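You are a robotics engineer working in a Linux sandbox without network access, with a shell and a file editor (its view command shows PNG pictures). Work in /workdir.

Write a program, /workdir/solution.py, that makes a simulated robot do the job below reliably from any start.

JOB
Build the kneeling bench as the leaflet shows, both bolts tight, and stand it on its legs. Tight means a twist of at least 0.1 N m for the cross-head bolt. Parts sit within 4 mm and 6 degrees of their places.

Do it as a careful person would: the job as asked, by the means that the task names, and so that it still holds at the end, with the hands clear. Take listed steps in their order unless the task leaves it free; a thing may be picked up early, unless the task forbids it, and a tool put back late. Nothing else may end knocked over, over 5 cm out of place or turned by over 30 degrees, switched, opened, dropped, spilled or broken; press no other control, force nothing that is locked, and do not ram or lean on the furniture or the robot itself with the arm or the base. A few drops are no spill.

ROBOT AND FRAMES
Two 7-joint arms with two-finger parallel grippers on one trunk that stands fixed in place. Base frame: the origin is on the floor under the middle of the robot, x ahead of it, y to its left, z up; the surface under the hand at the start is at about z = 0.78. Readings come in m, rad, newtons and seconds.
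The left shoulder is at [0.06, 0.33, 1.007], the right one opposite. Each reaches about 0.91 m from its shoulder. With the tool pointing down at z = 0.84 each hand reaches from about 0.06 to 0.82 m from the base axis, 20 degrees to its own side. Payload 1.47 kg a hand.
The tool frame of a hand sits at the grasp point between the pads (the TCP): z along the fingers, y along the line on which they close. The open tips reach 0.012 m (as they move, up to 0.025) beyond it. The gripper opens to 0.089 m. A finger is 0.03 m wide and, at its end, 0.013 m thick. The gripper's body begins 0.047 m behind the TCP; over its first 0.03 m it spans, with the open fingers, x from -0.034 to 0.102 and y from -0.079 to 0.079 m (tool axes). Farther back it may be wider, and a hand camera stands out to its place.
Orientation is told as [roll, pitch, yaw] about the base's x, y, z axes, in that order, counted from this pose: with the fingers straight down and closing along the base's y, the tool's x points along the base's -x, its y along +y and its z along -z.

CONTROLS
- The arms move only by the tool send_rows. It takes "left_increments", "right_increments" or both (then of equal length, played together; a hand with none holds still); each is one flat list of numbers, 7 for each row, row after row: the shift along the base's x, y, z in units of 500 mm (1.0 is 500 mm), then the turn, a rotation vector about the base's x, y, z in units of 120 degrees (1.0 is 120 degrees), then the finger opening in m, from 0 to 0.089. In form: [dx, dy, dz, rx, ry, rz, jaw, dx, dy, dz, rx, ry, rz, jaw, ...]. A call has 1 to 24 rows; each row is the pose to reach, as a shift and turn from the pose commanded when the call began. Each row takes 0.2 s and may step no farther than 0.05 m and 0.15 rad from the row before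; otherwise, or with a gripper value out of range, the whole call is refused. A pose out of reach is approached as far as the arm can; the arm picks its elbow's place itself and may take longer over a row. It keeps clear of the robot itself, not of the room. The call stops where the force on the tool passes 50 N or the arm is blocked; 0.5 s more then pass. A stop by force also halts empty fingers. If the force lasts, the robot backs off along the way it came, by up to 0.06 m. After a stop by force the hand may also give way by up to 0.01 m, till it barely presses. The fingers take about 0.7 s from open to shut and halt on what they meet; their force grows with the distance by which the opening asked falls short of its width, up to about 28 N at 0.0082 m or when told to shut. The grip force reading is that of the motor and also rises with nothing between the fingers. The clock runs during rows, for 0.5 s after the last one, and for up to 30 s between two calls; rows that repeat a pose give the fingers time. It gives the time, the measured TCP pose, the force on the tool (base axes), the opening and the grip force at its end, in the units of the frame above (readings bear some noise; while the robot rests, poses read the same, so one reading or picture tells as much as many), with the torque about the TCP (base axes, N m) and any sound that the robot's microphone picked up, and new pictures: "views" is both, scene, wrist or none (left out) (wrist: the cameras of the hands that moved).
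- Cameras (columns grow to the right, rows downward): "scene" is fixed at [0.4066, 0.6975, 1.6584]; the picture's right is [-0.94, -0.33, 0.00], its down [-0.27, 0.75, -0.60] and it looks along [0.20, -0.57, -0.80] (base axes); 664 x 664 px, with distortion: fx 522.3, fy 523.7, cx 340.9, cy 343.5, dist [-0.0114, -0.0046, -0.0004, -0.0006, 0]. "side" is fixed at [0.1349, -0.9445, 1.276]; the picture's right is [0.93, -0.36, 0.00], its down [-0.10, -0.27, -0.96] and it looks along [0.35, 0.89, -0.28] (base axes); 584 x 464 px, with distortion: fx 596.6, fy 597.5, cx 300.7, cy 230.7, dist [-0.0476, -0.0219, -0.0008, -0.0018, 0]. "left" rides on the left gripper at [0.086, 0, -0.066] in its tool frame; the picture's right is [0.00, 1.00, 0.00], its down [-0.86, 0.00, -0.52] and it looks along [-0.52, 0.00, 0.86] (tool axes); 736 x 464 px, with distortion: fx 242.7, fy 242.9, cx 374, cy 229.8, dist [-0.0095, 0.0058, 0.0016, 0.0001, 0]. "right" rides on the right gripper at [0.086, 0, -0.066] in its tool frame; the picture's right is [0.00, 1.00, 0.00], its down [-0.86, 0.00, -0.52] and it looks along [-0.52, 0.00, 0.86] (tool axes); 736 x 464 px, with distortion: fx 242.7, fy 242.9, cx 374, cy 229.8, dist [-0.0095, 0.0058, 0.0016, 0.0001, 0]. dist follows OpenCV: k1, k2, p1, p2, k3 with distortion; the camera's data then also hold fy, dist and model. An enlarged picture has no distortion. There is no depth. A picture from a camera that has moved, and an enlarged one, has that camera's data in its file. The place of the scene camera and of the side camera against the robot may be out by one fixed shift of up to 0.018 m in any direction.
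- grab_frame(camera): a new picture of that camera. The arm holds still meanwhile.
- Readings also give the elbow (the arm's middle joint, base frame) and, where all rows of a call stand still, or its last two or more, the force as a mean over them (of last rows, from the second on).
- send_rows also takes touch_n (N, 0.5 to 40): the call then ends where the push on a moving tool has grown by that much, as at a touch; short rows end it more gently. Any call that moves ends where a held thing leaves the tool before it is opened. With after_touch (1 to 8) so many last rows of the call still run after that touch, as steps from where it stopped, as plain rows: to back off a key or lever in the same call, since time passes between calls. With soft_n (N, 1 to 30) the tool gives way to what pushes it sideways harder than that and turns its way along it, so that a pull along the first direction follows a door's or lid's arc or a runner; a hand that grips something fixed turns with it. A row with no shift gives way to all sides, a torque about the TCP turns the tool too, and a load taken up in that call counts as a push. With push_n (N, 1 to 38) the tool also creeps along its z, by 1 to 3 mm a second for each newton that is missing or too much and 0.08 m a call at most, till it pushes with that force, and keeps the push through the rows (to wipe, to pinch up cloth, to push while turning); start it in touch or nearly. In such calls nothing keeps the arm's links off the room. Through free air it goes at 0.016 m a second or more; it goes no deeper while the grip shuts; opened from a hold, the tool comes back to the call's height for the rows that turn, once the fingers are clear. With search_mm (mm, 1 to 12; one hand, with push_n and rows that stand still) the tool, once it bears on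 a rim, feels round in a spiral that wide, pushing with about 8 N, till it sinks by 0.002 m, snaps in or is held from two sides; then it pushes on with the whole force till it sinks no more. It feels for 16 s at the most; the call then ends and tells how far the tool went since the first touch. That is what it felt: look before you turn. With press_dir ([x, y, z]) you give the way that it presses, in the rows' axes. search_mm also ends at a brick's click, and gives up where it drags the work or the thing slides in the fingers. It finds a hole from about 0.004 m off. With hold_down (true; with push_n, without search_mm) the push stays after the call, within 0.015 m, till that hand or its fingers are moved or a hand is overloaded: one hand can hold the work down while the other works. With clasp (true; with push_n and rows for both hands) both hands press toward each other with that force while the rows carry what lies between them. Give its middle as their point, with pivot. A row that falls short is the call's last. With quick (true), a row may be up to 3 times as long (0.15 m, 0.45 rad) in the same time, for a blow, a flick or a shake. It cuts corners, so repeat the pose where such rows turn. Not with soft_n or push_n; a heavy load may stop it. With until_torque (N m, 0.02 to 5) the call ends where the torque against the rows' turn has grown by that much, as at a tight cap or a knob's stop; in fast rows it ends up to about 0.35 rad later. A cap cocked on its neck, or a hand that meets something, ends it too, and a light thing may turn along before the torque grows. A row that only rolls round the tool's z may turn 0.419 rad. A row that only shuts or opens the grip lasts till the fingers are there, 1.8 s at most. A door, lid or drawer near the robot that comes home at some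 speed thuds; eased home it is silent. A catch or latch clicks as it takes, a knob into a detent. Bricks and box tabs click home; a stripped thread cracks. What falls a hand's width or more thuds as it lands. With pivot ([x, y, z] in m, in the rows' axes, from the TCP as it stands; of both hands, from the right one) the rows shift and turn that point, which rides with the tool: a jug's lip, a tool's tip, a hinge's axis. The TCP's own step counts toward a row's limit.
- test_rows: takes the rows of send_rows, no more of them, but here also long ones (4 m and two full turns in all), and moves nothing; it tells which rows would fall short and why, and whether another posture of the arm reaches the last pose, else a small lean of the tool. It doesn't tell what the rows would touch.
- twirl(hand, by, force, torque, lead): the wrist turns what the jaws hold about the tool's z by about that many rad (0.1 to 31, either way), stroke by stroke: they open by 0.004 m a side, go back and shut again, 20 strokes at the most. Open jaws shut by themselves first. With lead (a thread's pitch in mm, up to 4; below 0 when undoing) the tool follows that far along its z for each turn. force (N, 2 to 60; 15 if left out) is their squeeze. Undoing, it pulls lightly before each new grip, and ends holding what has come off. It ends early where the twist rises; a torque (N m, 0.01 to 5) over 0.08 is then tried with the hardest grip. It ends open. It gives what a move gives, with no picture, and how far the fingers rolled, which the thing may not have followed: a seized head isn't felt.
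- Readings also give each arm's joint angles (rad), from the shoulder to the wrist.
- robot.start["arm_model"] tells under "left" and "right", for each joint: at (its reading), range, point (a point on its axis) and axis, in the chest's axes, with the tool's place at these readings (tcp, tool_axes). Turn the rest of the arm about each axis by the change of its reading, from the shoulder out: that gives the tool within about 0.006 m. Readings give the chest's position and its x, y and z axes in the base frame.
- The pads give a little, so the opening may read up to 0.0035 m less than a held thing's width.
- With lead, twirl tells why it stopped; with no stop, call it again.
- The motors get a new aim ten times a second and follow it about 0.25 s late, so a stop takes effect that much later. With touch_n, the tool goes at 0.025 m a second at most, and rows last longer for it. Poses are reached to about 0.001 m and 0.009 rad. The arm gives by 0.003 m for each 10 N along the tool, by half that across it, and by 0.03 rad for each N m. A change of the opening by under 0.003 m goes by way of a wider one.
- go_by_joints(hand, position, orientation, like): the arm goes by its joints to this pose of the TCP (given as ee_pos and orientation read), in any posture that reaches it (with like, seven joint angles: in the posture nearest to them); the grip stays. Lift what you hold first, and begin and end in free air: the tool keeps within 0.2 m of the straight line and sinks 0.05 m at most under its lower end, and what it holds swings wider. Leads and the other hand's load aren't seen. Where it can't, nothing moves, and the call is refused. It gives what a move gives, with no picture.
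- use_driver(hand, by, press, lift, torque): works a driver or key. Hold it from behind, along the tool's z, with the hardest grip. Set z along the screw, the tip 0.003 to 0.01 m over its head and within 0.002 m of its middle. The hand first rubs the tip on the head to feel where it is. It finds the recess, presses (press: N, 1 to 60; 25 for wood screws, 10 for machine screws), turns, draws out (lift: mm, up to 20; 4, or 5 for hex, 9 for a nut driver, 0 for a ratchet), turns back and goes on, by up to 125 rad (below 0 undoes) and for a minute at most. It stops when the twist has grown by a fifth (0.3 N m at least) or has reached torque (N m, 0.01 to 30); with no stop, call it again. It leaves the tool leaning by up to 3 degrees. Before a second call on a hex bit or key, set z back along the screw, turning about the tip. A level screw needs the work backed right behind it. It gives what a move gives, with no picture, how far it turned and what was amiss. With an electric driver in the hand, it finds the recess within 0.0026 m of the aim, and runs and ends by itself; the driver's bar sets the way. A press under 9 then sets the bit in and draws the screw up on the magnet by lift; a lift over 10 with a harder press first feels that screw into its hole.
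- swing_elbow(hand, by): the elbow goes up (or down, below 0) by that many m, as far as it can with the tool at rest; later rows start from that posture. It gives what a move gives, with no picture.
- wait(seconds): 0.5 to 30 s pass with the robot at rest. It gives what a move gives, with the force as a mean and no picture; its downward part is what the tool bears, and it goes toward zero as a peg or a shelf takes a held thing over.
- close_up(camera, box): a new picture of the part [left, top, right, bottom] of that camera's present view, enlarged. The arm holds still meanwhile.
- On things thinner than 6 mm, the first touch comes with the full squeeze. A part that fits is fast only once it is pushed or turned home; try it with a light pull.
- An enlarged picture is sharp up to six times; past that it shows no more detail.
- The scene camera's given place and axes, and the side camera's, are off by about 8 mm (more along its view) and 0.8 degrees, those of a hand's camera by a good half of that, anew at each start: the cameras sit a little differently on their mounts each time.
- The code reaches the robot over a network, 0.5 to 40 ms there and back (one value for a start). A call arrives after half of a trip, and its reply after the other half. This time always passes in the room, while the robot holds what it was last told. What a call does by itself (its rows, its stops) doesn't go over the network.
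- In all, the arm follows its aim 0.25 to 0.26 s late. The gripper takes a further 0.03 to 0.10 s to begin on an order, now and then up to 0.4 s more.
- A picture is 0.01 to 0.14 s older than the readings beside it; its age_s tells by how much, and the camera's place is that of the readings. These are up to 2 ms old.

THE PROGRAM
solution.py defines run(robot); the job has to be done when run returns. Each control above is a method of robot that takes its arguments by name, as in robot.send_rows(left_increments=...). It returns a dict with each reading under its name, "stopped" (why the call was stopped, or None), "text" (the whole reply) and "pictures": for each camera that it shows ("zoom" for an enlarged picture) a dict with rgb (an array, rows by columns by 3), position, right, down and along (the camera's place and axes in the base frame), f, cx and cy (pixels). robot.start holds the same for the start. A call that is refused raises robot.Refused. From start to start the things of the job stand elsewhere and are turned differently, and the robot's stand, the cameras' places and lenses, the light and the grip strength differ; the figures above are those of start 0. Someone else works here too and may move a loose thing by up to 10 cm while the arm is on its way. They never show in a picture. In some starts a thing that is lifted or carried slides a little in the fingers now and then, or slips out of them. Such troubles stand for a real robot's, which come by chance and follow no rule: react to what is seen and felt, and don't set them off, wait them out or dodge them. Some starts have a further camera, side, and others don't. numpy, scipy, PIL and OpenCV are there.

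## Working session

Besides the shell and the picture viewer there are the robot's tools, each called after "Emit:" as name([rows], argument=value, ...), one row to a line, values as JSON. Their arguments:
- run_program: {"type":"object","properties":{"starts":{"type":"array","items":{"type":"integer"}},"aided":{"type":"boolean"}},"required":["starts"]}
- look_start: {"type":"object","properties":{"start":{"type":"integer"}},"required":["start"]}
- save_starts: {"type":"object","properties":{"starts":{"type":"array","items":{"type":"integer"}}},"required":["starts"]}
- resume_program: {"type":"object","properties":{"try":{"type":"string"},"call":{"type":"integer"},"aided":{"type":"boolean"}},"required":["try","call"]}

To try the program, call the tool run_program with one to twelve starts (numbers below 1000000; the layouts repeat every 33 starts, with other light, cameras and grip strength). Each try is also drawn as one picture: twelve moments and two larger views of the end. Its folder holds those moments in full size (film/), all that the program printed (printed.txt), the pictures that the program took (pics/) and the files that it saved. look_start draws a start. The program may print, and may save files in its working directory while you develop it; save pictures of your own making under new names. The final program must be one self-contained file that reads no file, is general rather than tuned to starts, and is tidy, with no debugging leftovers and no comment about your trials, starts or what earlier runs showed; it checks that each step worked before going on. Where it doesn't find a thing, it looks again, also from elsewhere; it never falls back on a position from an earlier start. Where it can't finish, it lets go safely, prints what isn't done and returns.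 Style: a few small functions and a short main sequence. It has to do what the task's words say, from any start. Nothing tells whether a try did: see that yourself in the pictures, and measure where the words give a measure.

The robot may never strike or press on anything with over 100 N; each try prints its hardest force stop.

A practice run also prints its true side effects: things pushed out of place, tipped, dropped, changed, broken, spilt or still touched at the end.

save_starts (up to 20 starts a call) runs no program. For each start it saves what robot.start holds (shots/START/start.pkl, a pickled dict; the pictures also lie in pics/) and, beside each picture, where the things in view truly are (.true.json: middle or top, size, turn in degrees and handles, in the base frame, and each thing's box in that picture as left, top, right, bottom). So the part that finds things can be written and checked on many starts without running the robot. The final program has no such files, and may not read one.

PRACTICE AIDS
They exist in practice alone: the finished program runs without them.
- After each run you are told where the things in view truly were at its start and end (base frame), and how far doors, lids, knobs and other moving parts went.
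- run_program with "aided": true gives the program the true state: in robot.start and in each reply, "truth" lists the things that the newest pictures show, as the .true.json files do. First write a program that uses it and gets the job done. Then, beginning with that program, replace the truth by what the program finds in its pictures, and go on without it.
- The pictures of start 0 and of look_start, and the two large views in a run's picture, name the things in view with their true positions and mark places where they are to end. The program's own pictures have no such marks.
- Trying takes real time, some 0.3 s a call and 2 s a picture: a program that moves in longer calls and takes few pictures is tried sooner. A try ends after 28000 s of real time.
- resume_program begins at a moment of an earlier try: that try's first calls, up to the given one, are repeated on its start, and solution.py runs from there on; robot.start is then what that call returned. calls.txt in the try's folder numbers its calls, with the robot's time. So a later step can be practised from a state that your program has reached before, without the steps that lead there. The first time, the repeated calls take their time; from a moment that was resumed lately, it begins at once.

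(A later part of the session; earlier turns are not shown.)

```bash
cd /workdir && cat src/f_sight.py src/h_main.py
```

```text
# ---------------------------------------------------------------- finding things

CELL = 0.0002


def ring_mean(image, outer, inner=0.0):
    """For each cell of a patch, the mean over a ring round it."""
    n = int(outer / CELL) + 2
    r = np.hypot(*np.mgrid[-n:n + 1, -n:n + 1])
    weights = np.clip(outer / CELL - r + 0.5, 0, 1) * (np.clip(r - inner / CELL + 0.5, 0, 1) if inner else 1)
    return cv2.filter2D(image, -1, (weights / weights.sum()).astype(np.float32))


def peak(score, near, reach):
    """The point within reach, to a fraction of a cell, at which a patch round a point is greatest; and that value."""
    rim = len(score) // 2 - round(reach / CELL)
    i, j = np.add(np.unravel_index(np.argmax(score[rim:-rim, rim:-rim]), np.array(score.shape) - 2 * rim), rim)
    fine = [0.5 * (a - c) / min(a - 2 * b + c, -1e-9) for a, b, c in (score[i - 1:i + 2, j], score[i, j - 1:j + 2])]
    return near + [*((np.array([i, j]) + np.clip(fine, -1, 1) - len(score) // 2) * CELL), 0], score[i, j]


def patch(view, near, reach):
    """The colours on a level grid round a point."""
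    colours = view.sample(view.rgb.astype(np.float32), grid(flat(near), reach + 0.009, CELL))
    return np.where(np.isnan(colours), np.median(view.rgb, axis=(0, 1)).astype(np.float32), colours)


def find_insert(view, near, reach):
    """A brass ring round a dark hole, within reach of a point; gives the point and the match."""
    red, green, blue = patch(view, near, reach).transpose(2, 0, 1)
    light, yellow = np.log(red + green + blue + 30), (green - blue) / (red + 20)
    ring = ring_mean(yellow, 0.0064, 0.0048) - ring_mean(yellow, 0.0080, 0.0064)
    dark = ring_mean(light, 0.0062, 0.0042) - ring_mean(light, 0.0027)
    return peak(ring * np.clip(dark, 0, 0.6) / 0.6, near, reach)


def find_head(view, near):
    """The bright steel rim of a bolt's head close to a point; gives the point and the match."""
    steel = np.log(patch(view, near, 0.012) + 6) @ np.float32([-1, 0, 2])
    return peak(ring_mean(steel, 0.0051, 0.0036) - ring_mean(steel, 0.0067, 0.0051), near, 0.012)


def find_hole(view, near):
    """The dark hole in the tool block close to a point; gives the point and the match."""
    light = np.log(patch(view, near, 0.02).sum(2) + 30)
    return peak(ring_mean(light, 0.0075, 0.005) - ring_mean(light, 0.004), near, 0.02)


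def agreed(views, finder, near, least):
    """Where several views agree on a feature, close to a point and at its height."""
    points = [point for view in views for point, match in [finder(view, near)] if match > least]
    if len(points) < 2 or np.ptp(points, axis=0).max() > 0.006:
        raise Trouble("the place for the driver's tip is not to be seen")
    return np.mean(points, axis=0)


def look_down(rig, point):
    """A wide and an enlarged picture of the table round a point, by the hand that has a load or else the nearer one."""
    hand = min(rig.hands, key=lambda hand: length(point - hand.shoulder) - bool(hand.held))
    tool = tool_down(at_height(point, 1.15), heading(point - hand.shoulder), 0.54)
    if hand.held:
        tool = Pose(at_height(point, 1.19), hand.pose.R)
    tool = hand.drawn_in(tool + -0.04 * at_height(tool.x, 0), 0.03)
    if strain(hand, [tool], hand.jaw, hand.obstacles(hand)) < np.inf:
        travel(hand, tool)
    return [hand.look(), hand.look(at_height(point, TABLE) + 0.04 * unit(at_height(hand.pose.x, 0)), 0.2)]


def find(rig, views, part, area, half, how=search):
    """Search an area for a part, with more pictures from other places for as long as it does not show."""
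    for spot in ((0, 0), (0.5, 0.3), (-0.5, 0.3), (0.4, -0.4), (-0.4, -0.4), None):
        if how(rig, views, part, area, half):
            return
        if spot:
            views += look_down(rig, area @ [*np.multiply(spot, half), 0])
    raise Trouble(f"the {part.kind.name} is not to be seen")


def see_inserts(hand, reach):
    """The view, the place on the seat and the point in the room of each insert that the hand sees."""
    seat, seen = hand.rig.seat, []
    for insert in INSERTS:
        view = hand.look(seat.pose @ insert, 0.025)
        point, match = find_insert(view, seat.pose @ insert, reach)
        blockers = np.concatenate([part.boxes for part in hand.rig.parts if part is not seat])
        if match > 0.03 and view.shows(point + 0.008 * np.array([X, -X, Y, -Y]), blockers).all():
            seen.append((view, insert, point))
    return seen


def calibrate(hand):
    """Find how the hand's camera sits on its mount, and the seat, from several views of the two inserts."""
    seat, seen = hand.rig.seat, []

    def errors(x):
        pose = flat([x[6], x[7], SEAT_TOP + x[9]], x[8])
        for view, _, _ in seen:
            view.adjust(x[:6])
        misses = [1000 * (view.pixels(pose @ insert) - pixel) / view.f for view, insert, pixel in seen]
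        return np.r_[np.ravel(misses), 1500 * x[9], 100 * x[:3], 70 * x[3:6]]

    for along, height, yaw in ((0.15, 0.27, 0), (-0.15, 0.27, 0), (0, 0.25, -1.3 * hand.sign),
                               (0, 0.05, -1.35), (0, 0.05, 1.35)):
        pose = tool_down(seat.pose @ [along * hand.sign, 0, height], heading(-seat.pose.y) + yaw)
        if height < 0.1 and strain(hand, [pose], OPEN, hand.rig.boxes()) == np.inf:
            continue
        travel(hand, hand.drawn_in(pose))
        seen += [(view, insert, view.pixels(point)) for view, insert, point in see_inserts(hand, 0.022)]
        if len(seen) < 2:
            raise Trouble("the seat's inserts are not to be seen")
        start = np.r_[hand.fix, seat.pose.p[:2], heading(seat.pose.x), 0]
        result = least_squares(errors, start, x_scale=0.001, loss="soft_l1", f_scale=2.0)
        hand.fix = result.x[:6]
        seat.put(flat([*result.x[6:8], SEAT_TOP], result.x[8]))


def find_seat(rig):
    views = [hand.look() for hand in rig.hands]
    for hand in rig.hands:
        hand.move(hand.drawn_in(hand.pose.at_height(max(hand.pose.p[2], 1.1))))
    seat = Part(SEAT, rig.front)
    find(rig, views, seat, rig.front, (0.45, 0.25))
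    rig.parts.append(seat)
    rig.front = seat.pose
    for hand in rig.hands[::-1]:
        calibrate(hand)


def survey(rig):
    """Find all the other things, which stand behind and beside the seat."""
    spots = ((0.38, 0.0), (0.28, -0.2), (0.14, -0.2), (0.03, -0.12), (-0.16, -0.15))
    views = [view for spot in spots for view in look_down(rig, rig.front @ [*spot, 0])]
    for kind, height in ((MAT, TABLE), (POWER_DRIVER, DRIVER_TIP), (DRIVER, DRIVER_TIP), (LEG, LEG_FOOT), (LEG, LEG_FOOT),
                         (BAR, TABLE + 0.009), (BOLT, TABLE + 0.039), (BOLT, TABLE + 0.039)):
        part = Part(kind, flat(UP * height))
        find(rig, views, part, rig.front @ Pose([0.1, -0.2, 0]), (0.45, 0.32))
        rig.parts.append(part)
    left, right = sorted((leg.pose.p for leg in rig.all(LEG)), key=lambda point: -point @ rig.front.x)
    driver, beside = rig.one(DRIVER), rig.one(POWER_DRIVER).pose.p
    rig.parts += [Part(HOLDER, flat(at_height(left + 0.06 * unit(right - left), TABLE), heading(right - left))),
                  Part(TOOL_BLOCK, flat(at_height((driver.pose.p + beside) / 2, TABLE), heading(beside - driver.pose.p))),
                  Part(SHAFT, driver.pose)]
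    rig.one(SHAFT).put(driver.pose, driver)
    rig.driver_home = driver.pose


# ---------------------------------------------------------------- keeping track of things

def belongs(rig, part):
    """Whether a part is where the leaflet puts it on the seat; for the bar, at least through one leg."""
    local = rig.seat.pose.inv @ part.pose
    if part.kind is LEG:
        foot = np.array([LEG.lead, np.negative(LEG.lead)])
        return any(length(local @ foot - foot - slot).max() < 0.007 for slot in SLOTS) and local.z[2] > 0.98
    if part.kind is BAR and abs(local.x[0]) > 0.98:
        to_legs = (SLOTS[:, 0] - local.p[0]) / local.x[0]
        return any(abs(far) < 0.19 and length((local @ (far * X) - UP * MORTISE)[1:]) < 0.009 for far in to_legs)
    return part.kind is BOLT and length(local.p - INSERTS - UP * 0.035).min() < 0.007 and local.z[2] > 0.95


def find_in_bench(rig, views, part, reach, least):
    """Try the poses that a part can keep in the bench, within reach of its last place; true if it is in one."""
    seat, before = rig.seat, part.pose
    nests = [seat.pose @ nest for nest in part.kind.nests if length(seat.pose @ nest.p - before.p) < reach]
    play = np.r_[shifts(seat.pose.x * (0.007 if part.kind is BAR else 0.002), seat.pose.y * 0.002), turns(UP * 0.015)]
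    doubt = lambda nest: 0.2 * (part.kind is BOLT and part.fitted and abs(nest.p[2] - before.p[2]) > 0.007)
    match, number = likeliest(rig, views, part, [(nest, play, doubt(nest)) for nest in nests or [before]])
    if match < least:
        part.put(before, part.carrier)
    else:
        part.put(nests[number] if nests and part.kind is LEG else part.pose)
        part.put(part.pose, seat if belongs(rig, part) else None)
    return match >= least


def locate(rig, part, views=()):
    """Find a part that has left its place, however it has come to rest nearby."""
    part.lost, area = True, flat(part.middle, heading(rig.front.x))
    views = [*views, *(view for side in (0.07, -0.07) for view in look_down(rig, area @ (side * X)))]
    if not (part.kind.nests and find_in_bench(rig, views, part, 0.1, SURE + 0.08)):
        find(rig, views, part, area, 0.2, search_fallen)
        part.put(part.pose, rig.seat if belongs(rig, part) else None)
    part.lost = False


def sight(hand, part):
    """Check the place of a part from above its grip."""
    views = [hand.look(), hand.look(corners_of(part.boxes), 0.02)]
    spin = 0 if part.kind.turns > 4 and part.pose.z[2] > 0.9 else min(0.2, 0.014 / part.size)
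    if refit(hand.rig, views, part, level_motions(0.012, spin), 10) < SURE:
        locate(hand.rig, part, views)


def sight_held(hand):
    """See whether the held part has slid down or turned between the pads."""
    part, tool = hand.held, hand.pose
    (across, down, pitch), before, pads, up = part.kind.slip, part.pose, tool @ (0.012 * UP), way_up(tool)
    views = [hand.look(), hand.look(before @ [part.kind.lead, np.multiply(part.kind.lead, (1, -1, 1))], 0.04)]
    play = np.r_[shifts(tool.y * 0.002), turns(tool.x * 0.015, tool.z * 0.015)]
    step = min(pitch, 0.007 / length(before @ part.kind.lead - pads))
    slips = np.r_[shifts(up * down, cross(tool.y, up) * across), turns(tool.y * step), play / 3]
    doubt = 0.09 if part.kind is LEG or part.kind is BOLT else 0.02  # these two show little of their pitch
    starts = [(before, play, 0), (before, np.r_[slips[:1], play / 2], 0.03)]
    starts += [(before.turned(tool.y * k * step, pads), slips, doubt) for k in range(-int(pitch / step), int(pitch / step) + 1)]
    match, slid = likeliest(hand.rig, views, part, starts, pads)
    motion = part.pose @ before.inv if slid else Pose()
    shift, swing = motion @ pads - pads, turn_vector(motion.R) @ tool.y
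    part.put(before.turned(tool.y * swing, pads) + (shift - (shift @ tool.y) * tool.y), hand)
    if match < 0.38:
        part.lost = True
        raise Trouble(f"the {part.kind.name} has turned in the fingers")


def seat_stays(hand):
    """Whether the seat still looks best where it is thought to be."""
    rig, views = hand.rig, [hand.look()]
    here, near = (fit(rig, views, [rig.seat] + rig.fitted(LEG), level_motions(reach, 5 * reach), rig.seat.middle)[1]
                  for reach in (0.001, 0.012))
    return here > max(near - 0.04, SURE - 0.05)


def sight_seat(hand, views):
    """Check the seat's place by its outline and, where they show, by its inserts."""
    rig, seat = hand.rig, hand.rig.seat
    motion, match, _ = fit(rig, views, [seat] + rig.fitted(LEG), level_motions(0.01, 0.05), seat.middle, 10)
    if match < SURE:
        return locate(rig, seat, views)
    seat.put(motion @ seat.pose)
    seen = see_inserts(hand, 0.005)
    if len(seen) == 2:
        seat.put(flat(at_height((seen[0][2] + seen[1][2]) / 2, SEAT_TOP), heading(seen[1][2] - seen[0][2])))
    elif seen:
        seat.put(seat.pose + (seen[0][2] - seat.pose @ seen[0][1]))


def inspect(hand, kind=None):
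    """Look the work over from above: where the seat is, and whether the parts of a kind sit as they should."""
    rig, seat = hand.rig, hand.rig.seat
    for _ in range(3):
        before = seat.pose
        tool = tool_down(before @ [0.02 * hand.sign, 0.03, 0.27], heading(-before.y), 0.25)
        travel(hand, hand.drawn_in(Pose(tool.p + UP * 0.07, hand.pose.R) if hand.held else tool))
        views = [hand.look(), hand.look(before @ (INSERTS + UP * 0.03), 0.03)]
        sight_seat(hand, views)
        if seat.pose.near(before, 0.012):
            break
    for part in rig.fitted(kind):
        if not find_in_bench(rig, views, part, 0.04, SURE):
            locate(rig, part, views)


def sight_tip(hand, target):
    """Find the held driver's shiny tip against three different grounds; gives the pictures of a target taken on the way."""
    rig, driver, tool, views, of_target = hand.rig, hand.held, hand.pose, [], []
    for side in (-0.038, 0.038, 0):
        hand.move(hand.drawn_in(tool + (side * tool.y - 0.012 * at_height(tool.x, 0)), 0.002))
        views.append(hand.look(driver.pose @ [0.02 * UP, -0.01 * UP], 0.03))
        of_target.append(hand.look(target, 0.035))
    riding = [copy.copy(views[-1]) for _ in views]
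    for rider, view in zip(riding, views):
        rider.colours = view.colours
    motion, match, _ = fit(rig, riding, rig.all(SHAFT), turns(tool.y * 0.05, tool.x * 0.02), hand.pose.p)
    if match > SURE:
        driver.put(motion @ driver.pose, hand)
    return of_target


# ---------------------------------------------------------------- the job

def get_ready(rig):
    if rig.driver_home is None:
        del rig.parts[1:]
        find_seat(rig)
        survey(rig)


def back_away(hand, keep=True):
    """Get a hand clear of the work; a part that it cannot keep is set down, and is then to be looked for."""
    rig, part = hand.rig, hand.held
    gripped = part and hand.opening > 0.004
    if gripped and keep and not part.lost and part.kind is not SEAT and not (part.kind is BAR and belongs(rig, part)):
        return
    if part:
        if gripped:
            hand.shift(-UP * 0.12, 0.025, touch_n=3)
        part.put(part.pose)
        part.lost = True
    if part or hand.pose.p[2] < TRAVEL:
        hand.grip(max(hand.jaw, hand.wide))
        with contextlib.suppress(Trouble):
            hand.move(hand.drawn_in(hand.pose @ Pose(-0.06 * UP), 0.005), 0.025, touch_n=10)


def recover(rig):
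    """After a mishap: get the hands clear, and see anew where things are."""
    for hand in rig.hands:
        back_away(hand)
    if rig.driver_home is None:
        return
    for part in rig.parts:
        if part.lost:
            locate(rig, part)
    holding = [hand.held.kind for hand in rig.hands if hand.held]
    if rig.seat.pose.z[2] > 0.5 and holding in ([], [BAR]):
        hand = min(rig.hands, key=lambda hand: length(rig.seat.middle - hand.shoulder) + bool(hand.held))
        inspect(hand, next((kind for kind in (BOLT, BAR) if rig.fitted(kind)), LEG))


def finish(rig):
    for hand in rig.hands:
        back_away(hand, keep=False)
    for hand in rig.hands:
        park(hand)


STEPS = (("finding the parts", get_ready), ("setting the legs", set_legs), ("fitting the locking bar", fit_bar),
         ("putting the bolts in", set_bolts), ("tightening the bolts", tighten), ("standing the bench up", stand_up))


def run(robot):
    rig, done = Rig(robot), 0
    for attempt in range(10):
        try:
            if attempt:
                recover(rig)
            for done, (_, step) in enumerate(STEPS):
                step(rig)
            print("The bench is built, its bolts are tight and it stands on its legs.")
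            break
        except (Trouble, robot.Refused) as trouble:
            print(f"Trouble with {STEPS[done][0]}: {trouble}")
    else:
        print("Not done:", ", ".join(name for name, _ in STEPS[done:]))
    try:
        finish(rig)
    except (Trouble, robot.Refused) as trouble:
        print(f"The hands are not back at rest: {trouble}")
```

```bash
cd /workdir && cat src/g_steps.py
```

```text
# ---------------------------------------------------------------- picking up and putting in

def approach(rig, part, plan_for, rise):
    """Bring the best hand over a part, looking again until the part is where it was thought to be."""
    for _ in range(5):
        plan = plan_for()
        if plan.hand is None:
            raise Trouble(f"no hand can get at the {part.kind.name}")
        if plan.hand is part.carrier:
            return plan
        expected, tool = plan.ways[0][0], plan.ways[0][0] @ plan.grip.pose
        part.put(expected, part.carrier)
        plan.hand.jaw = plan.grip.jaw
        travel(plan.hand, tool + way_up(tool) * rise)
        above = plan.hand.pose
        if not part.fitted:
            sight(plan.hand, part)
        if part.pose.near(expected, 0.008) and plan.hand.pose.near(above, 0.002):
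            return plan
    raise Trouble(f"the {part.kind.name} does not stay in its place")


def close_on(hand, part, grip):
    """Go down to a grip and shut the fingers, which centre the part between them."""
    goal, hand.wide = part.pose @ grip.pose, grip.jaw
    up = way_up(goal)
    hand.settle(goal + up * (up @ (hand.pose.p - goal.p)))
    if hand.move(goal + up * 0.002, 0.025, touch_n=6):
        raise Trouble(f"the fingers met something above the {part.kind.name}")
    hand.settle(goal)
    hand.grip(0)
    if not -0.004 < hand.opening - grip.width < 0.003:
        raise Trouble(f"the fingers did not close on the {part.kind.name}")
    error = goal.p - hand.pose.p
    part.put(hand.pose @ grip.pose.inv + (error - (error @ goal.y) * goal.y), hand)


def pick(rig, part, plan_for, rise, lift):
    plan = approach(rig, part, plan_for, rise)
    if part.fitted:
        raise Trouble(f"the {part.kind.name} is in the bench already")
    if not part.carrier:
        close_on(plan.hand, part, plan.grip)
        plan.hand.shift(UP * lift, 0.05)
    sight_held(plan.hand)
    return plan


def bring(hand, place):
    """Carry the held part to a place in the seat's frame, and check both the seat and the hold once more there."""
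    seat = hand.rig.seat
    travel(hand, seat.pose @ place @ hand.held.local.inv)
    if not seat_stays(hand):
        inspect(hand)
        travel(hand, seat.pose @ place @ hand.held.local.inv)
    sight_held(hand)


def insert(hand, goal, way, depth, offsets, force, firm):
    """Feel the held part into an opening that begins so deep before a goal; on the rim, try a little aside."""
    part, lead = hand.held, hand.held.kind.lead
    to_go = lambda: (goal @ lead - part.pose @ lead) @ way
    if hand.move((goal + -way * (depth + 0.003)) @ part.local.inv, 0.025, part.pose @ lead, touch_n=2 * force):
        raise Trouble(f"the {part.kind.name} met something early")
    for offset in offsets:
        before = goal + (offset - way * (depth + 0.003))
        hand.settle(before @ part.local.inv, before @ lead)
        hand.shift(way * (to_go() - depth + 0.0075), 0.015, touch_n=force)
        if to_go() < depth - 0.0045:
            hand.shift(way * (to_go() + 0.001), 0.025, touch_n=firm)
            if to_go() < max(0.004, 0.15 * depth):
                return
        hand.shift(way * (to_go() - depth - 0.003))
    raise Trouble(f"the {part.kind.name} does not go in")


def let_go(hand, pose, carrier, retreat):
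    """Open the fingers on a part that now rests in a pose, and draw them away."""
    part = hand.held
    hand.grip(hand.wide)
    part.put(pose, carrier)
    hand.shift(retreat)


def relay(rig, part, grips, spots, plan_from):
    """Set a part down on the seat, at the spot from which it can best be taken anew."""
    seat = rig.seat
    plan_to = lambda spot: choose(rig, part, grips, 0.06, upright_ways(part, seat.pose @ spot, 0.05))

    def cost(spot):
        total = crowding(rig, part, seat.pose @ spot + UP * 0.012)
        for plan in (plan_to, lambda spot: plan_from(seat.pose @ spot)):
            total += plan(spot).cost if total < np.inf else 0
        return total

    spot = min(spots, key=cost)
    plan = pick(rig, part, lambda: plan_to(spot), 0.06, 0.03)
    hand, spot = plan.hand, seat.pose.inv @ plan.ways[1][0]
    bring(hand, spot + UP * 0.025)
    hand.move((seat.pose @ spot + -UP * 0.006) @ part.local.inv, 0.025, touch_n=3)
    let_go(hand, seat.pose @ spot, None, -0.05 * hand.pose.z)


def around(a, b, count):
    """Offsets in steps of two vectors, nearest first."""
    steps = sorted(itertools.product(range(-3, 4), repeat=2), key=lambda step: np.hypot(step[0], 1.1 * step[1]))
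    return [i * a + j * b for i, j in steps[:1] + steps[:count]]


def moves(rig, kind, places, plan_for):
    """Parts of a kind with their places on the seat, one pair after the other until all are fitted."""
    for _ in range(6):
        parts = [part for part in rig.all(kind) if not part.fitted]
        free = [place for place in places if all(length(place - part.local.p) > 0.03 for part in rig.fitted(kind))]
        if not parts:
            return
        cost = {(i, j): min(plan_for(part, place).cost, 1e3) for i, part in enumerate(parts) for j, place in enumerate(free)}
        pairs = min((list(enumerate(order)) for order in itertools.permutations(range(len(free)), len(parts))),
                    key=lambda pairs: sum(map(cost.get, pairs)))
        i, j = min(pairs, key=lambda pair: (not parts[pair[0]].carrier, parts[pair[0]].pose.z[2] > 0.9, cost[pair]))
        yield parts[i], free[j]
    raise Trouble(f"a {kind.name} does not stay in its place")


# ---------------------------------------------------------------- the legs

def corner_grip(side, yaw, lean):
    """A slanting grip over one of the leg's top corners, which also suits a leg that stands on its side."""
    tool = tool_down((0, 0.065 * side, 0.165 - 0.009 * side), yaw, -side * np.sign(yaw) * lean)
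    return Grip(tool + 0.03 * tool.z, 8 * lean ** 2, 0.018, 0.04)


ACROSS = (np.pi / 2, -np.pi / 2)
LEG_GRIPS = ([pinch(UP * depth, yaw, lean, 0.018, 0.04) for yaw in ACROSS
              for depth, lean in ((0.117, 0), (0.12, 0.15), (0.124, 0.3), (0.12, -0.15), (0.124, -0.3), (0.13, 0.45))]
             + [corner_grip(side, yaw, lean) for side in (-1, 1) for yaw in ACROSS for lean in (0.65, 0.8, 0.95)])
MORTISE_GRIPS = [pinch(-0.005 * UP, yaw, way * np.pi / 4, 0.022, 0.029, -way * FINGER_HALF,
                       Pose(0.011 * UP, turn(Y * face))) for face in ACROSS for yaw in ACROSS for way in (-1, 1)]


def lower_leg(hand, goal):
    """Feel one corner of the tipped leg into its slot, draw it to the slot's end and let the other corner follow."""
    leg, tip = hand.held, goal.x * 0.08
    tipped = (goal + (0.005 * UP - 0.007 * goal.y)).turned(-tip, goal @ LEG.lead)
    insert(hand, tipped, -UP, 0.007, [k * 0.0006 * goal.x for k in (0, 1, -1, 0, 2, -2, 3, -3)], 3.5, 5)
    hand.shift(0.011 * goal.y, 0.015, touch_n=2.5)
    corner = leg.pose @ LEG.lead
    if not hand.move(leg.pose.turned(tip, corner) @ leg.local.inv, 0.025, corner, touch_n=3.5):
        hand.shift(UP * (goal.p[2] - leg.pose.p[2]), 0.015, touch_n=3.5)
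    hand.grip(0.025)


def set_legs(rig):
    """Both legs go into their slots with the tall edge away from the robot; one that lies flat is first set on edge."""
    seat = rig.seat
    plan_for = lambda leg, slot, source=None: choose(rig, leg, LEG_GRIPS, 0.075,
                                                     upright_ways(leg, seat.pose @ Pose(slot), 0.075), source=source)
    on_edge = [flat([x, 0, 0.065], yaw) @ Pose(R=turn(X * side)) @ Pose(-0.08 * UP)
               for x in (-0.05, 0.05) for yaw in np.arange(8) * np.pi / 4 for side in ACROSS]
    for leg, slot in moves(rig, LEG, SLOTS, plan_for):
        if plan_for(leg, slot).hand is None:
            relay(rig, leg, MORTISE_GRIPS, on_edge, lambda source: plan_for(leg, slot, source))
        hand = pick(rig, leg, lambda: plan_for(leg, slot), 0.075, 0.031).hand
        bring(hand, Pose(slot + UP * 0.042))
        lower_leg(hand, seat.pose @ Pose(slot))
        let_go(hand, seat.pose @ Pose(slot), seat, UP * 0.075)
        inspect(hand, LEG)


# ---------------------------------------------------------------- the locking bar

def bar_grips(offsets, sides, leans):
    grips = [pinch(np.array([offset, 0, -0.0055]), side, lean, 0.036, 0.046)
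             for offset in offsets for side in sides for lean in leans]
    return [grip._replace(cost=grip.cost + 30 * abs(grip.pose.p[0] - offsets[0])) for grip in grips]


TAIL_GRIPS = bar_grips([-0.1], [np.pi], [-0.18])


def slide_bar(hand, end, along):
    """Push the held bar along its mortise, with a new start wherever it rubs."""
    for _ in range(4):
        if not hand.move(hand.rig.seat.pose @ in_mortise(end, along) @ hand.held.local.inv, 0.025, touch_n=2.5):
            return


def leave_bar(hand, end):
    seat = hand.rig.seat
    let_go(hand, seat.pose @ bar_rests(end, -end * (seat.pose.inv @ hand.held.pose.p)[0]), seat, UP * 0.06)
    inspect(hand, BAR)


def thread_bar(hand, end, touching):
    """Feel the held bar's nose into the mortise that it is about to touch."""
    entered = hand.rig.seat.pose @ in_mortise(end, touching + 0.014)
    sight_held(hand)
    insert(hand, entered, entered.x, 0.014, around(0.003 * UP, 0.003 * entered.y, 5), 2.5, 2.5)


def start_bar(rig):
    """Push the bar through the first leg; if no hand can do that at once, lay it across the seat first."""
    seat, bar = rig.seat, rig.one(BAR)

    def plan_for(source=None):
        lanes = [[seat.pose @ in_mortise(end, along) for along in (FIRST_LEG - 0.02, THROUGH)] for end in (-1, 1)]
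        return choose(rig, bar, TAIL_GRIPS, 0.06, [lane for lane in lanes if crowding(rig, bar, lane[0]) < np.inf],
                      source=source)

    if plan_for().cost > (1e3 if bar.carrier else 8):
        relay(rig, bar, bar_grips((0, -0.04, -0.08, -0.11, -0.135), (0, np.pi), (0, 0.2, -0.2, 0.35)),
              [flat([0, y, 0.009], yaw) for y in (0.025, 0.045) for yaw in (0.85, 1.0, 1.15, np.pi / 2, -1.0)], plan_for)
    plan = pick(rig, bar, plan_for, 0.06, 0.025)
    hand, end = plan.hand, np.sign((seat.pose.inv @ plan.ways[1][0]).p[0])
    travel(hand, plan.ways[1][0] @ bar.local.inv)
    thread_bar(hand, end, FIRST_LEG)
    slide_bar(hand, end, THROUGH)
    leave_bar(hand, end)


def draw_bar(rig):
    """One stroke that brings the threaded bar nearer to its place, by a grip between the legs where there is room."""
    seat, bar = rig.seat, rig.one(BAR)
    if bar.local.p[0] * bar.local.x[0] > 0.01:
        bar.put(bar.alike(bar.pose)[1], seat)
    end = -np.sign(bar.local.x[0])
    along = -end * bar.local.p[0]
    goal = min(along + 0.118, 0.0 if along > THROUGH - 0.005 else SECOND_LEG - 0.01)
    middle = -(along + goal) / 2
    grips = bar_grips([middle + 0.026], [np.pi], [0]) + bar_grips([middle - 0.026], [0], [0])
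    if along < THROUGH - 0.04:
        goal, grips = THROUGH, TAIL_GRIPS
    plan = approach(rig, bar, lambda: choose(rig, bar, grips, 0.06, [[seat.pose @ in_mortise(end, goal)]]), 0.06)
    hand = plan.hand
    close_on(hand, bar, plan.grip)
    hand.settle(seat.pose @ in_mortise(end, along) @ bar.local.inv)
    if along < SECOND_LEG + 0.004 < goal:
        slide_bar(hand, end, SECOND_LEG - 0.008)
        thread_bar(hand, end, SECOND_LEG)
    slide_bar(hand, end, goal)
    if goal == 0 and length(bar.pose.p - seat.pose @ in_mortise(end, goal).p) < 0.004:
        hand.settle(seat.pose @ bar_rests(end, goal) @ bar.local.inv + UP * 0.0005)
    leave_bar(hand, end)


def fit_bar(rig):
    """The bar goes through both legs until its holes lie over the inserts."""
    bar = rig.one(BAR)
    for _ in range(8):
        holes = np.sort(bar.local @ BAR_HOLES, axis=0) - INSERTS
        if rig.fitted(BOLT) or (bar.fitted and np.abs(holes[:, 0]).max() < 0.0012 and np.abs(holes[:, 1]).max() < 0.002):
            return
        (draw_bar if bar.fitted else start_bar)(rig)
    raise Trouble("the bar's holes do not come over the inserts")


# ---------------------------------------------------------------- the bolts

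BOLT_GRIPS = [pinch(-0.0075 * UP, 0, lean, 0.011, 0.024, -0.018 * lean) for lean in (0, 0.15, 0.3, 0.45)]
DRIVER_GRIPS = [pinch(UP * 0.13, 0, lean, 0.028, 0.044, -0.028 * lean)
                for lean in (0, 0.15, 0.3, 0.45, -0.3, -0.45, -0.6, -0.7)]
TWIST = 0.2


def set_bolts(rig):
    """Both bolts go through the bar's holes onto the inserts."""
    seat = rig.seat
    holes = [at_height(hole, BOLT_LOOSE) for hole in rig.one(BAR).local @ BAR_HOLES]
    plan_for = lambda bolt, hole: choose(rig, bolt, BOLT_GRIPS, 0.05, upright_ways(bolt, seat.pose @ Pose(hole), 0.05))
    for bolt, hole in moves(rig, BOLT, holes, plan_for):
        plan = pick(rig, bolt, lambda: plan_for(bolt, hole), 0.05, 0.03)
        hand, place = plan.hand, seat.pose.inv @ plan.ways[1][0]
        bring(hand, place + UP * 0.04)
        insert(hand, seat.pose @ place, -UP, 0.0295, around(0.0008 * X, 0.0008 * Y, 13), 2.5, 4)
        let_go(hand, seat.pose @ place, seat, UP * 0.05)
        inspect(hand, BOLT)


def rolling(start, goal, spin, pivot):
    """Poses that roll the tool about a pivot; a tool that only rolls about itself may take longer steps."""
    poses = glide(start, goal, 0.25, spin, pivot)
    only_rolls = all(length(a.p - b.p) < 0.0008 and length(a.z - b.z) < 0.01 for a, b in zip(poses, poses[1:]))
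    return poses[::-2][::-1] if only_rolls else poses


def centre_on(hand, bolt):
    """Share the error by which the recess has drawn the tip aside between the driver's slant and the bolt's place."""
    driver, grip = hand.held, hand.pose.p
    miss, arm = at_height(driver.pose.p - bolt.pose.p, 0), driver.pose.p - grip
    driver.put(driver.pose.turned(cross(miss / 2, arm) / (arm @ arm), grip), hand)
    bolt.put(bolt.pose + miss / 2, bolt.carrier)
    return miss


def turn_driver(hand, bolt, angle, wait, press, **options):
    """Press the held driver on a bolt, giving way to its recess, and turn it clockwise."""
    start = hand.pose + centre_on(hand, bolt)
    poses = rolling(start, start.turned(-UP * angle, bolt.pose.p), -angle, bolt.pose.p)
    return hand.follow([start] * wait + poses + poses[-1:], push_n=press, press_dir=list(-UP), **options)


def draw_tight(hand, bolt):
    """Turn on in small steps until the twist is reached, then ease back so that the tip comes free; true if it was."""
    twist = lambda: (hand.read("moment") + cross(hand.pose.p - hand.held.pose.p, hand.read("force")))[2]
    for _ in range(8):
        if twist() < TWIST:
            turn_driver(hand, bolt, 0.07, 2, 12)
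    tight = twist() >= TWIST
    for _ in range(6):
        if twist() > 0.05:
            turn_driver(hand, bolt, -0.04, 2, 12)
    return tight


def has_slid(driver):
    """Whether the driver has slid so far down in the fingers that it needs a new grip."""
    return driver.carrier is not None and length(driver.local.p) > 0.171


def screw(hand, bolt, yaw):
    """Half turns with the driver, for as long as its tip stays on the bolt; true once the twist is reached."""
    driver, lowest = hand.held, SEAT_TOP + BAR_TOP + 0.0003
    for _ in range(16):
        above = flat(bolt.pose.p + UP * 0.005, yaw) @ driver.local.inv
        hand.follow(rolling(hand.pose, above, hand.spin_to(above), driver.pose.p))
        hand.settle(above, above @ driver.local.p)
        for angle, wait in ((0.8, 4), (np.pi - 0.8, 1)):
            resists = turn_driver(hand, bolt, angle, wait, 8, until_torque=0.12)
            if driver.pose.p[2] < lowest or length((driver.pose.p - bolt.pose.p)[:2]) > 0.005:
                return False
            if resists and draw_tight(hand, bolt):
                return True
        centre_on(hand, bolt)
        head = max(min(bolt.pose.p[2] - PITCH / 2, driver.pose.p[2] + RECESS), SEAT_TOP + BOLT_TIGHT)
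        bolt.put(bolt.pose.at_height(head), bolt.carrier)
        driver.put(driver.pose.at_height(min(driver.pose.p[2], head - RECESS / 2)), hand)
        if has_slid(driver):
            break
        lowest = driver.pose.p[2] - RECESS - 0.002
        hand.shift(UP * 0.009, 0.06)
    return False


def feel_tip(hand, bolt):
    """Touch the bar beside a bolt with the held driver, which tells how far down its tip is."""
    driver, spot = hand.held, hand.rig.seat.pose @ [0.7 * bolt.local.p[0], 0, BAR_TOP]
    hand.shift(spot + UP * 0.02 - driver.pose.p)
    if not hand.shift(-UP * 0.03, 0.025, touch_n=3):
        raise Trouble("the driver's tip does not meet the bar")
    driver.put(driver.pose.at_height(spot[2]), hand)
    hand.shift(UP * 0.025)
    hand.shift(bolt.pose.p + UP * 0.025 - driver.pose.p)


def drive(hand, bolt):
    """Drive a bolt until the twist is felt with its head down on the bar, or until the driver needs a new grip."""
    rig, driver, yaw = hand.rig, hand.held, heading(hand.held.pose.x)
    for offset in around(0.002 * unit(at_height(hand.pose.x, 0)), 0.0018 * hand.pose.y, 5):
        feel_tip(hand, bolt)
        bolt.put(Pose(agreed(sight_tip(hand, bolt.pose.p), find_head, bolt.pose.p, 0.4) + offset, bolt.pose.R), bolt.carrier)
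        twisted, pressing = screw(hand, bolt, yaw), hand.pose
        hand.shift(UP * (bolt.pose.p[2] + 0.02 - driver.pose.p[2]), 0.05)
        if twisted:
            feel_tip(hand, bolt)
            if -0.004 < (pressing @ driver.local.p)[2] - SEAT_TOP - BAR_TOP < 0.003:
                rig.tight.append(bolt)
        if bolt in rig.tight or has_slid(driver):
            return
        bring(hand, rig.seat.pose.inv @ flat(bolt.pose.p + UP * 0.03, yaw))
    raise Trouble("a bolt does not draw tight")


def put_driver_back(rig):
    driver = rig.one(DRIVER)
    plan = pick(rig, driver, lambda: choose(rig, driver, DRIVER_GRIPS, 0.06, upright_ways(driver, rig.driver_home, 0.09)),
                0.06, 0.04)
    hand, home = plan.hand, plan.ways[1][0]
    travel(hand, (home + UP * 0.09) @ driver.local.inv)
    sight_held(hand)
    hole = agreed(sight_tip(hand, home @ (0.064 * UP)), find_hole, home @ (0.064 * UP), 0.25)
    rig.driver_home = home = Pose(at_height(hole, DRIVER_TIP), home.R)
    insert(hand, home, -UP, 0.064, around(0.002 * X, 0.002 * Y, 13), 3.5, 5)
    let_go(hand, home, None, UP * 0.075)
    sight(hand, driver)


def tighten(rig):
    """The hand driver draws both bolts tight and goes back into its block."""
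    driver = rig.one(DRIVER)
    over = lambda bolt: [[pose @ flat(yaw=-k * np.pi / 4) for k in range(5)] for pose in driver.alike(flat(bolt.pose.p))]
    at_home = lambda: not driver.carrier and length(driver.middle - rig.driver_home @ DRIVER.boxes[0][0]) < 0.015

    def plan_for():
        plan = choose(rig, driver, DRIVER_GRIPS, 0.085, *map(over, loose))
        return plan if plan.hand else choose(rig, driver, DRIVER_GRIPS, 0.085, over(loose[0]))

    for _ in range(8):
        loose = [bolt for bolt in rig.all(BOLT) if bolt not in rig.tight]
        loose.sort(key=lambda bolt: -length(bolt.pose.p - rig.driver_home.p))
        if not at_home() and not (loose and driver.carrier and not has_slid(driver) and plan_for().hand):
            put_driver_back(rig)
        elif loose:
            plan = pick(rig, driver, plan_for, 0.075, 0.085)
            bring(plan.hand, rig.seat.pose.inv @ plan.ways[1][0] + UP * 0.03)
            drive(plan.hand, loose[0])
        else:
            return
    raise Trouble("the driver does not stay in the fingers or in its block")


# ---------------------------------------------------------------- turning the bench over

BAR_ROLL_GRIPS = [pinch(UP * 0.0035, yaw, lean, 0.036, 0.058) for yaw in (0, np.pi) for lean in (0, 0.2, -0.2)]
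EDGE_ROLL_GRIPS = [pinch(-UP * depth, yaw, lean, 0.02, 0.042, frame=Pose([0, -0.08, -0.01], turn(X * np.pi / 2)))
                   ._replace(cost=3 * lean ** 2) for yaw in (0, np.pi)
                   for depth, lean in ((0.056, 0), (0.05, 0.25), (0.05, -0.25), (0.044, 0.5), (0.044, -0.5))]


def can_follow(hand, poses):
    sparse = [poses[round(k)] for k in np.linspace(0, len(poses) - 1, 24)]
    return "every row is in reach" in hand.rig.robot.test_rows(**hand.rows(sparse))["text"]


def roll_poses(seat, shift, yaw, start, end):
    """The seat's poses from one angle to another, just clear of the table; the place shifts and turns early on."""
    base = seat.pose @ rolled(start).inv
    early = np.clip(np.linspace(0, 4, 29), 0, 1)
    angles = np.interp(np.arange(29), [4 * (length(shift) > 0), 28], [start, end])
    return [base @ flat(share * shift, share * yaw) @ rolled(angle, 0.007) for share, angle in zip(early, angles)]


def roll_options(rig, start, end, grips, back):
    """Ways to roll the bench from one angle to another that touch nothing: cost, hand, grip and where it goes."""
    bench, others = rig.riders(rig.seat), rig.boxes(rig.seat)[1:]
    for along, across, yaw in itertools.product((0, 0.04, -0.04, 0.07), (0, -0.02, -0.04, 0.02), (0, 0.15, -0.15)):
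        shift = np.array([along, across, 0])
        poses = roll_poses(rig.seat, shift, yaw, start, end)[::4]
        free = gaps(np.concatenate([placed(bench, pose) for pose in poses[1:]]), others)
        if free.min() < 0.004:
            continue
        for hand, grip in itertools.product(rig.hands, grips):
            tool = [pose @ grip.pose for pose in poses]
            tool += [tool[0] + UP * 0.08, tool[-1] @ Pose(-UP * back)]
            reach = min(hand.spare_reach(pose) for pose in tool)
            room = gaps(np.concatenate([hand.boxes(pose, 0.05) for pose in tool]), others)
            if reach > 0.005 and room.min() > 0.004:
                cost = grip.cost + (0.03 / reach) ** 2 + np.sum((0.01 / free) ** 2) + (hand.roll(tool[0]) / 2.3) ** 4
                yield cost + 12 * length(shift) + 100 * max(across, 0) + 5 * abs(yaw), hand, grip, shift, yaw


def way_out(hand, pose, back):
    """Poses that draw the open fingers back off the bench, and then up while they swing to point down."""
    free = pose @ Pose(-UP * back)
    return glide(pose, free, 0.05) + glide(free, hand.drawn_in(tool_down(at_height(free.p, TRAVEL), tool_yaw(free))), 0.12)


def plan_roll(rig, start, end, grips, back):
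    """The best way to roll the bench that the arm can follow; its ways are the seat's pose and where the bench goes."""
    for hand in rig.hands:
        park(hand)
    for cost, hand, grip, shift, yaw in sorted(roll_options(rig, start, end, grips, back), key=first)[:80]:
        hand.jaw = grip.jaw
        tool = [pose @ grip.pose for pose in roll_poses(rig.seat, shift, yaw, start, end)]
        if can_follow(hand, route(hand, tool[0] + UP * 0.08) + tool + way_out(hand, tool[-1], back + 0.015)):
            return Plan(cost, hand, grip, [[rig.seat.pose], (shift, yaw)])
    raise Trouble("no hand can turn the bench")


def roll_bench(rig, start, end, short, grips, back):
    """Lift the bench a little, roll it from one resting angle almost to the next, set it down and look at it."""
    seat = rig.seat
    _, hand, grip, (_, (shift, yaw)) = approach(rig, seat, lambda: plan_roll(rig, start, end - short, grips, back), 0.08)
    path, rests = roll_poses(seat, shift, yaw, start, end - short), seat.pose @ rolled(start).inv @ flat(shift, yaw) @ rolled(end)
    close_on(hand, seat, grip)
    hand.settle(path[0] @ seat.local.inv)
    hand.follow([pose @ seat.local.inv for pose in path[1:]])
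    hand.shift(-UP * 0.03, 0.02, touch_n=6)
    hand.grip(hand.wide)
    seat.put(rests)
    hand.follow(way_out(hand, hand.pose, back))
    views = look_down(rig, seat.middle)
    if refit(rig, views, seat, level_motions(0.025, 0.08), 11) < SURE:
        locate(rig, seat, views)


def stand_up(rig):
    """Two quarter turns toward the robot: by the bar onto its side, then by the seat's edge onto its legs."""
    for _ in range(5):
        if rig.seat.pose.z[2] > 0.5:
            roll_bench(rig, 0, ON_SIDE, 0.05, BAR_ROLL_GRIPS, 0.04)
        elif rig.seat.pose.z[2] > -0.5:
            roll_bench(rig, ON_SIDE, STANDING, 0.015, EDGE_ROLL_GRIPS, 0.065)
        else:
            return
    raise Trouble("the bench does not stay on its legs")
```

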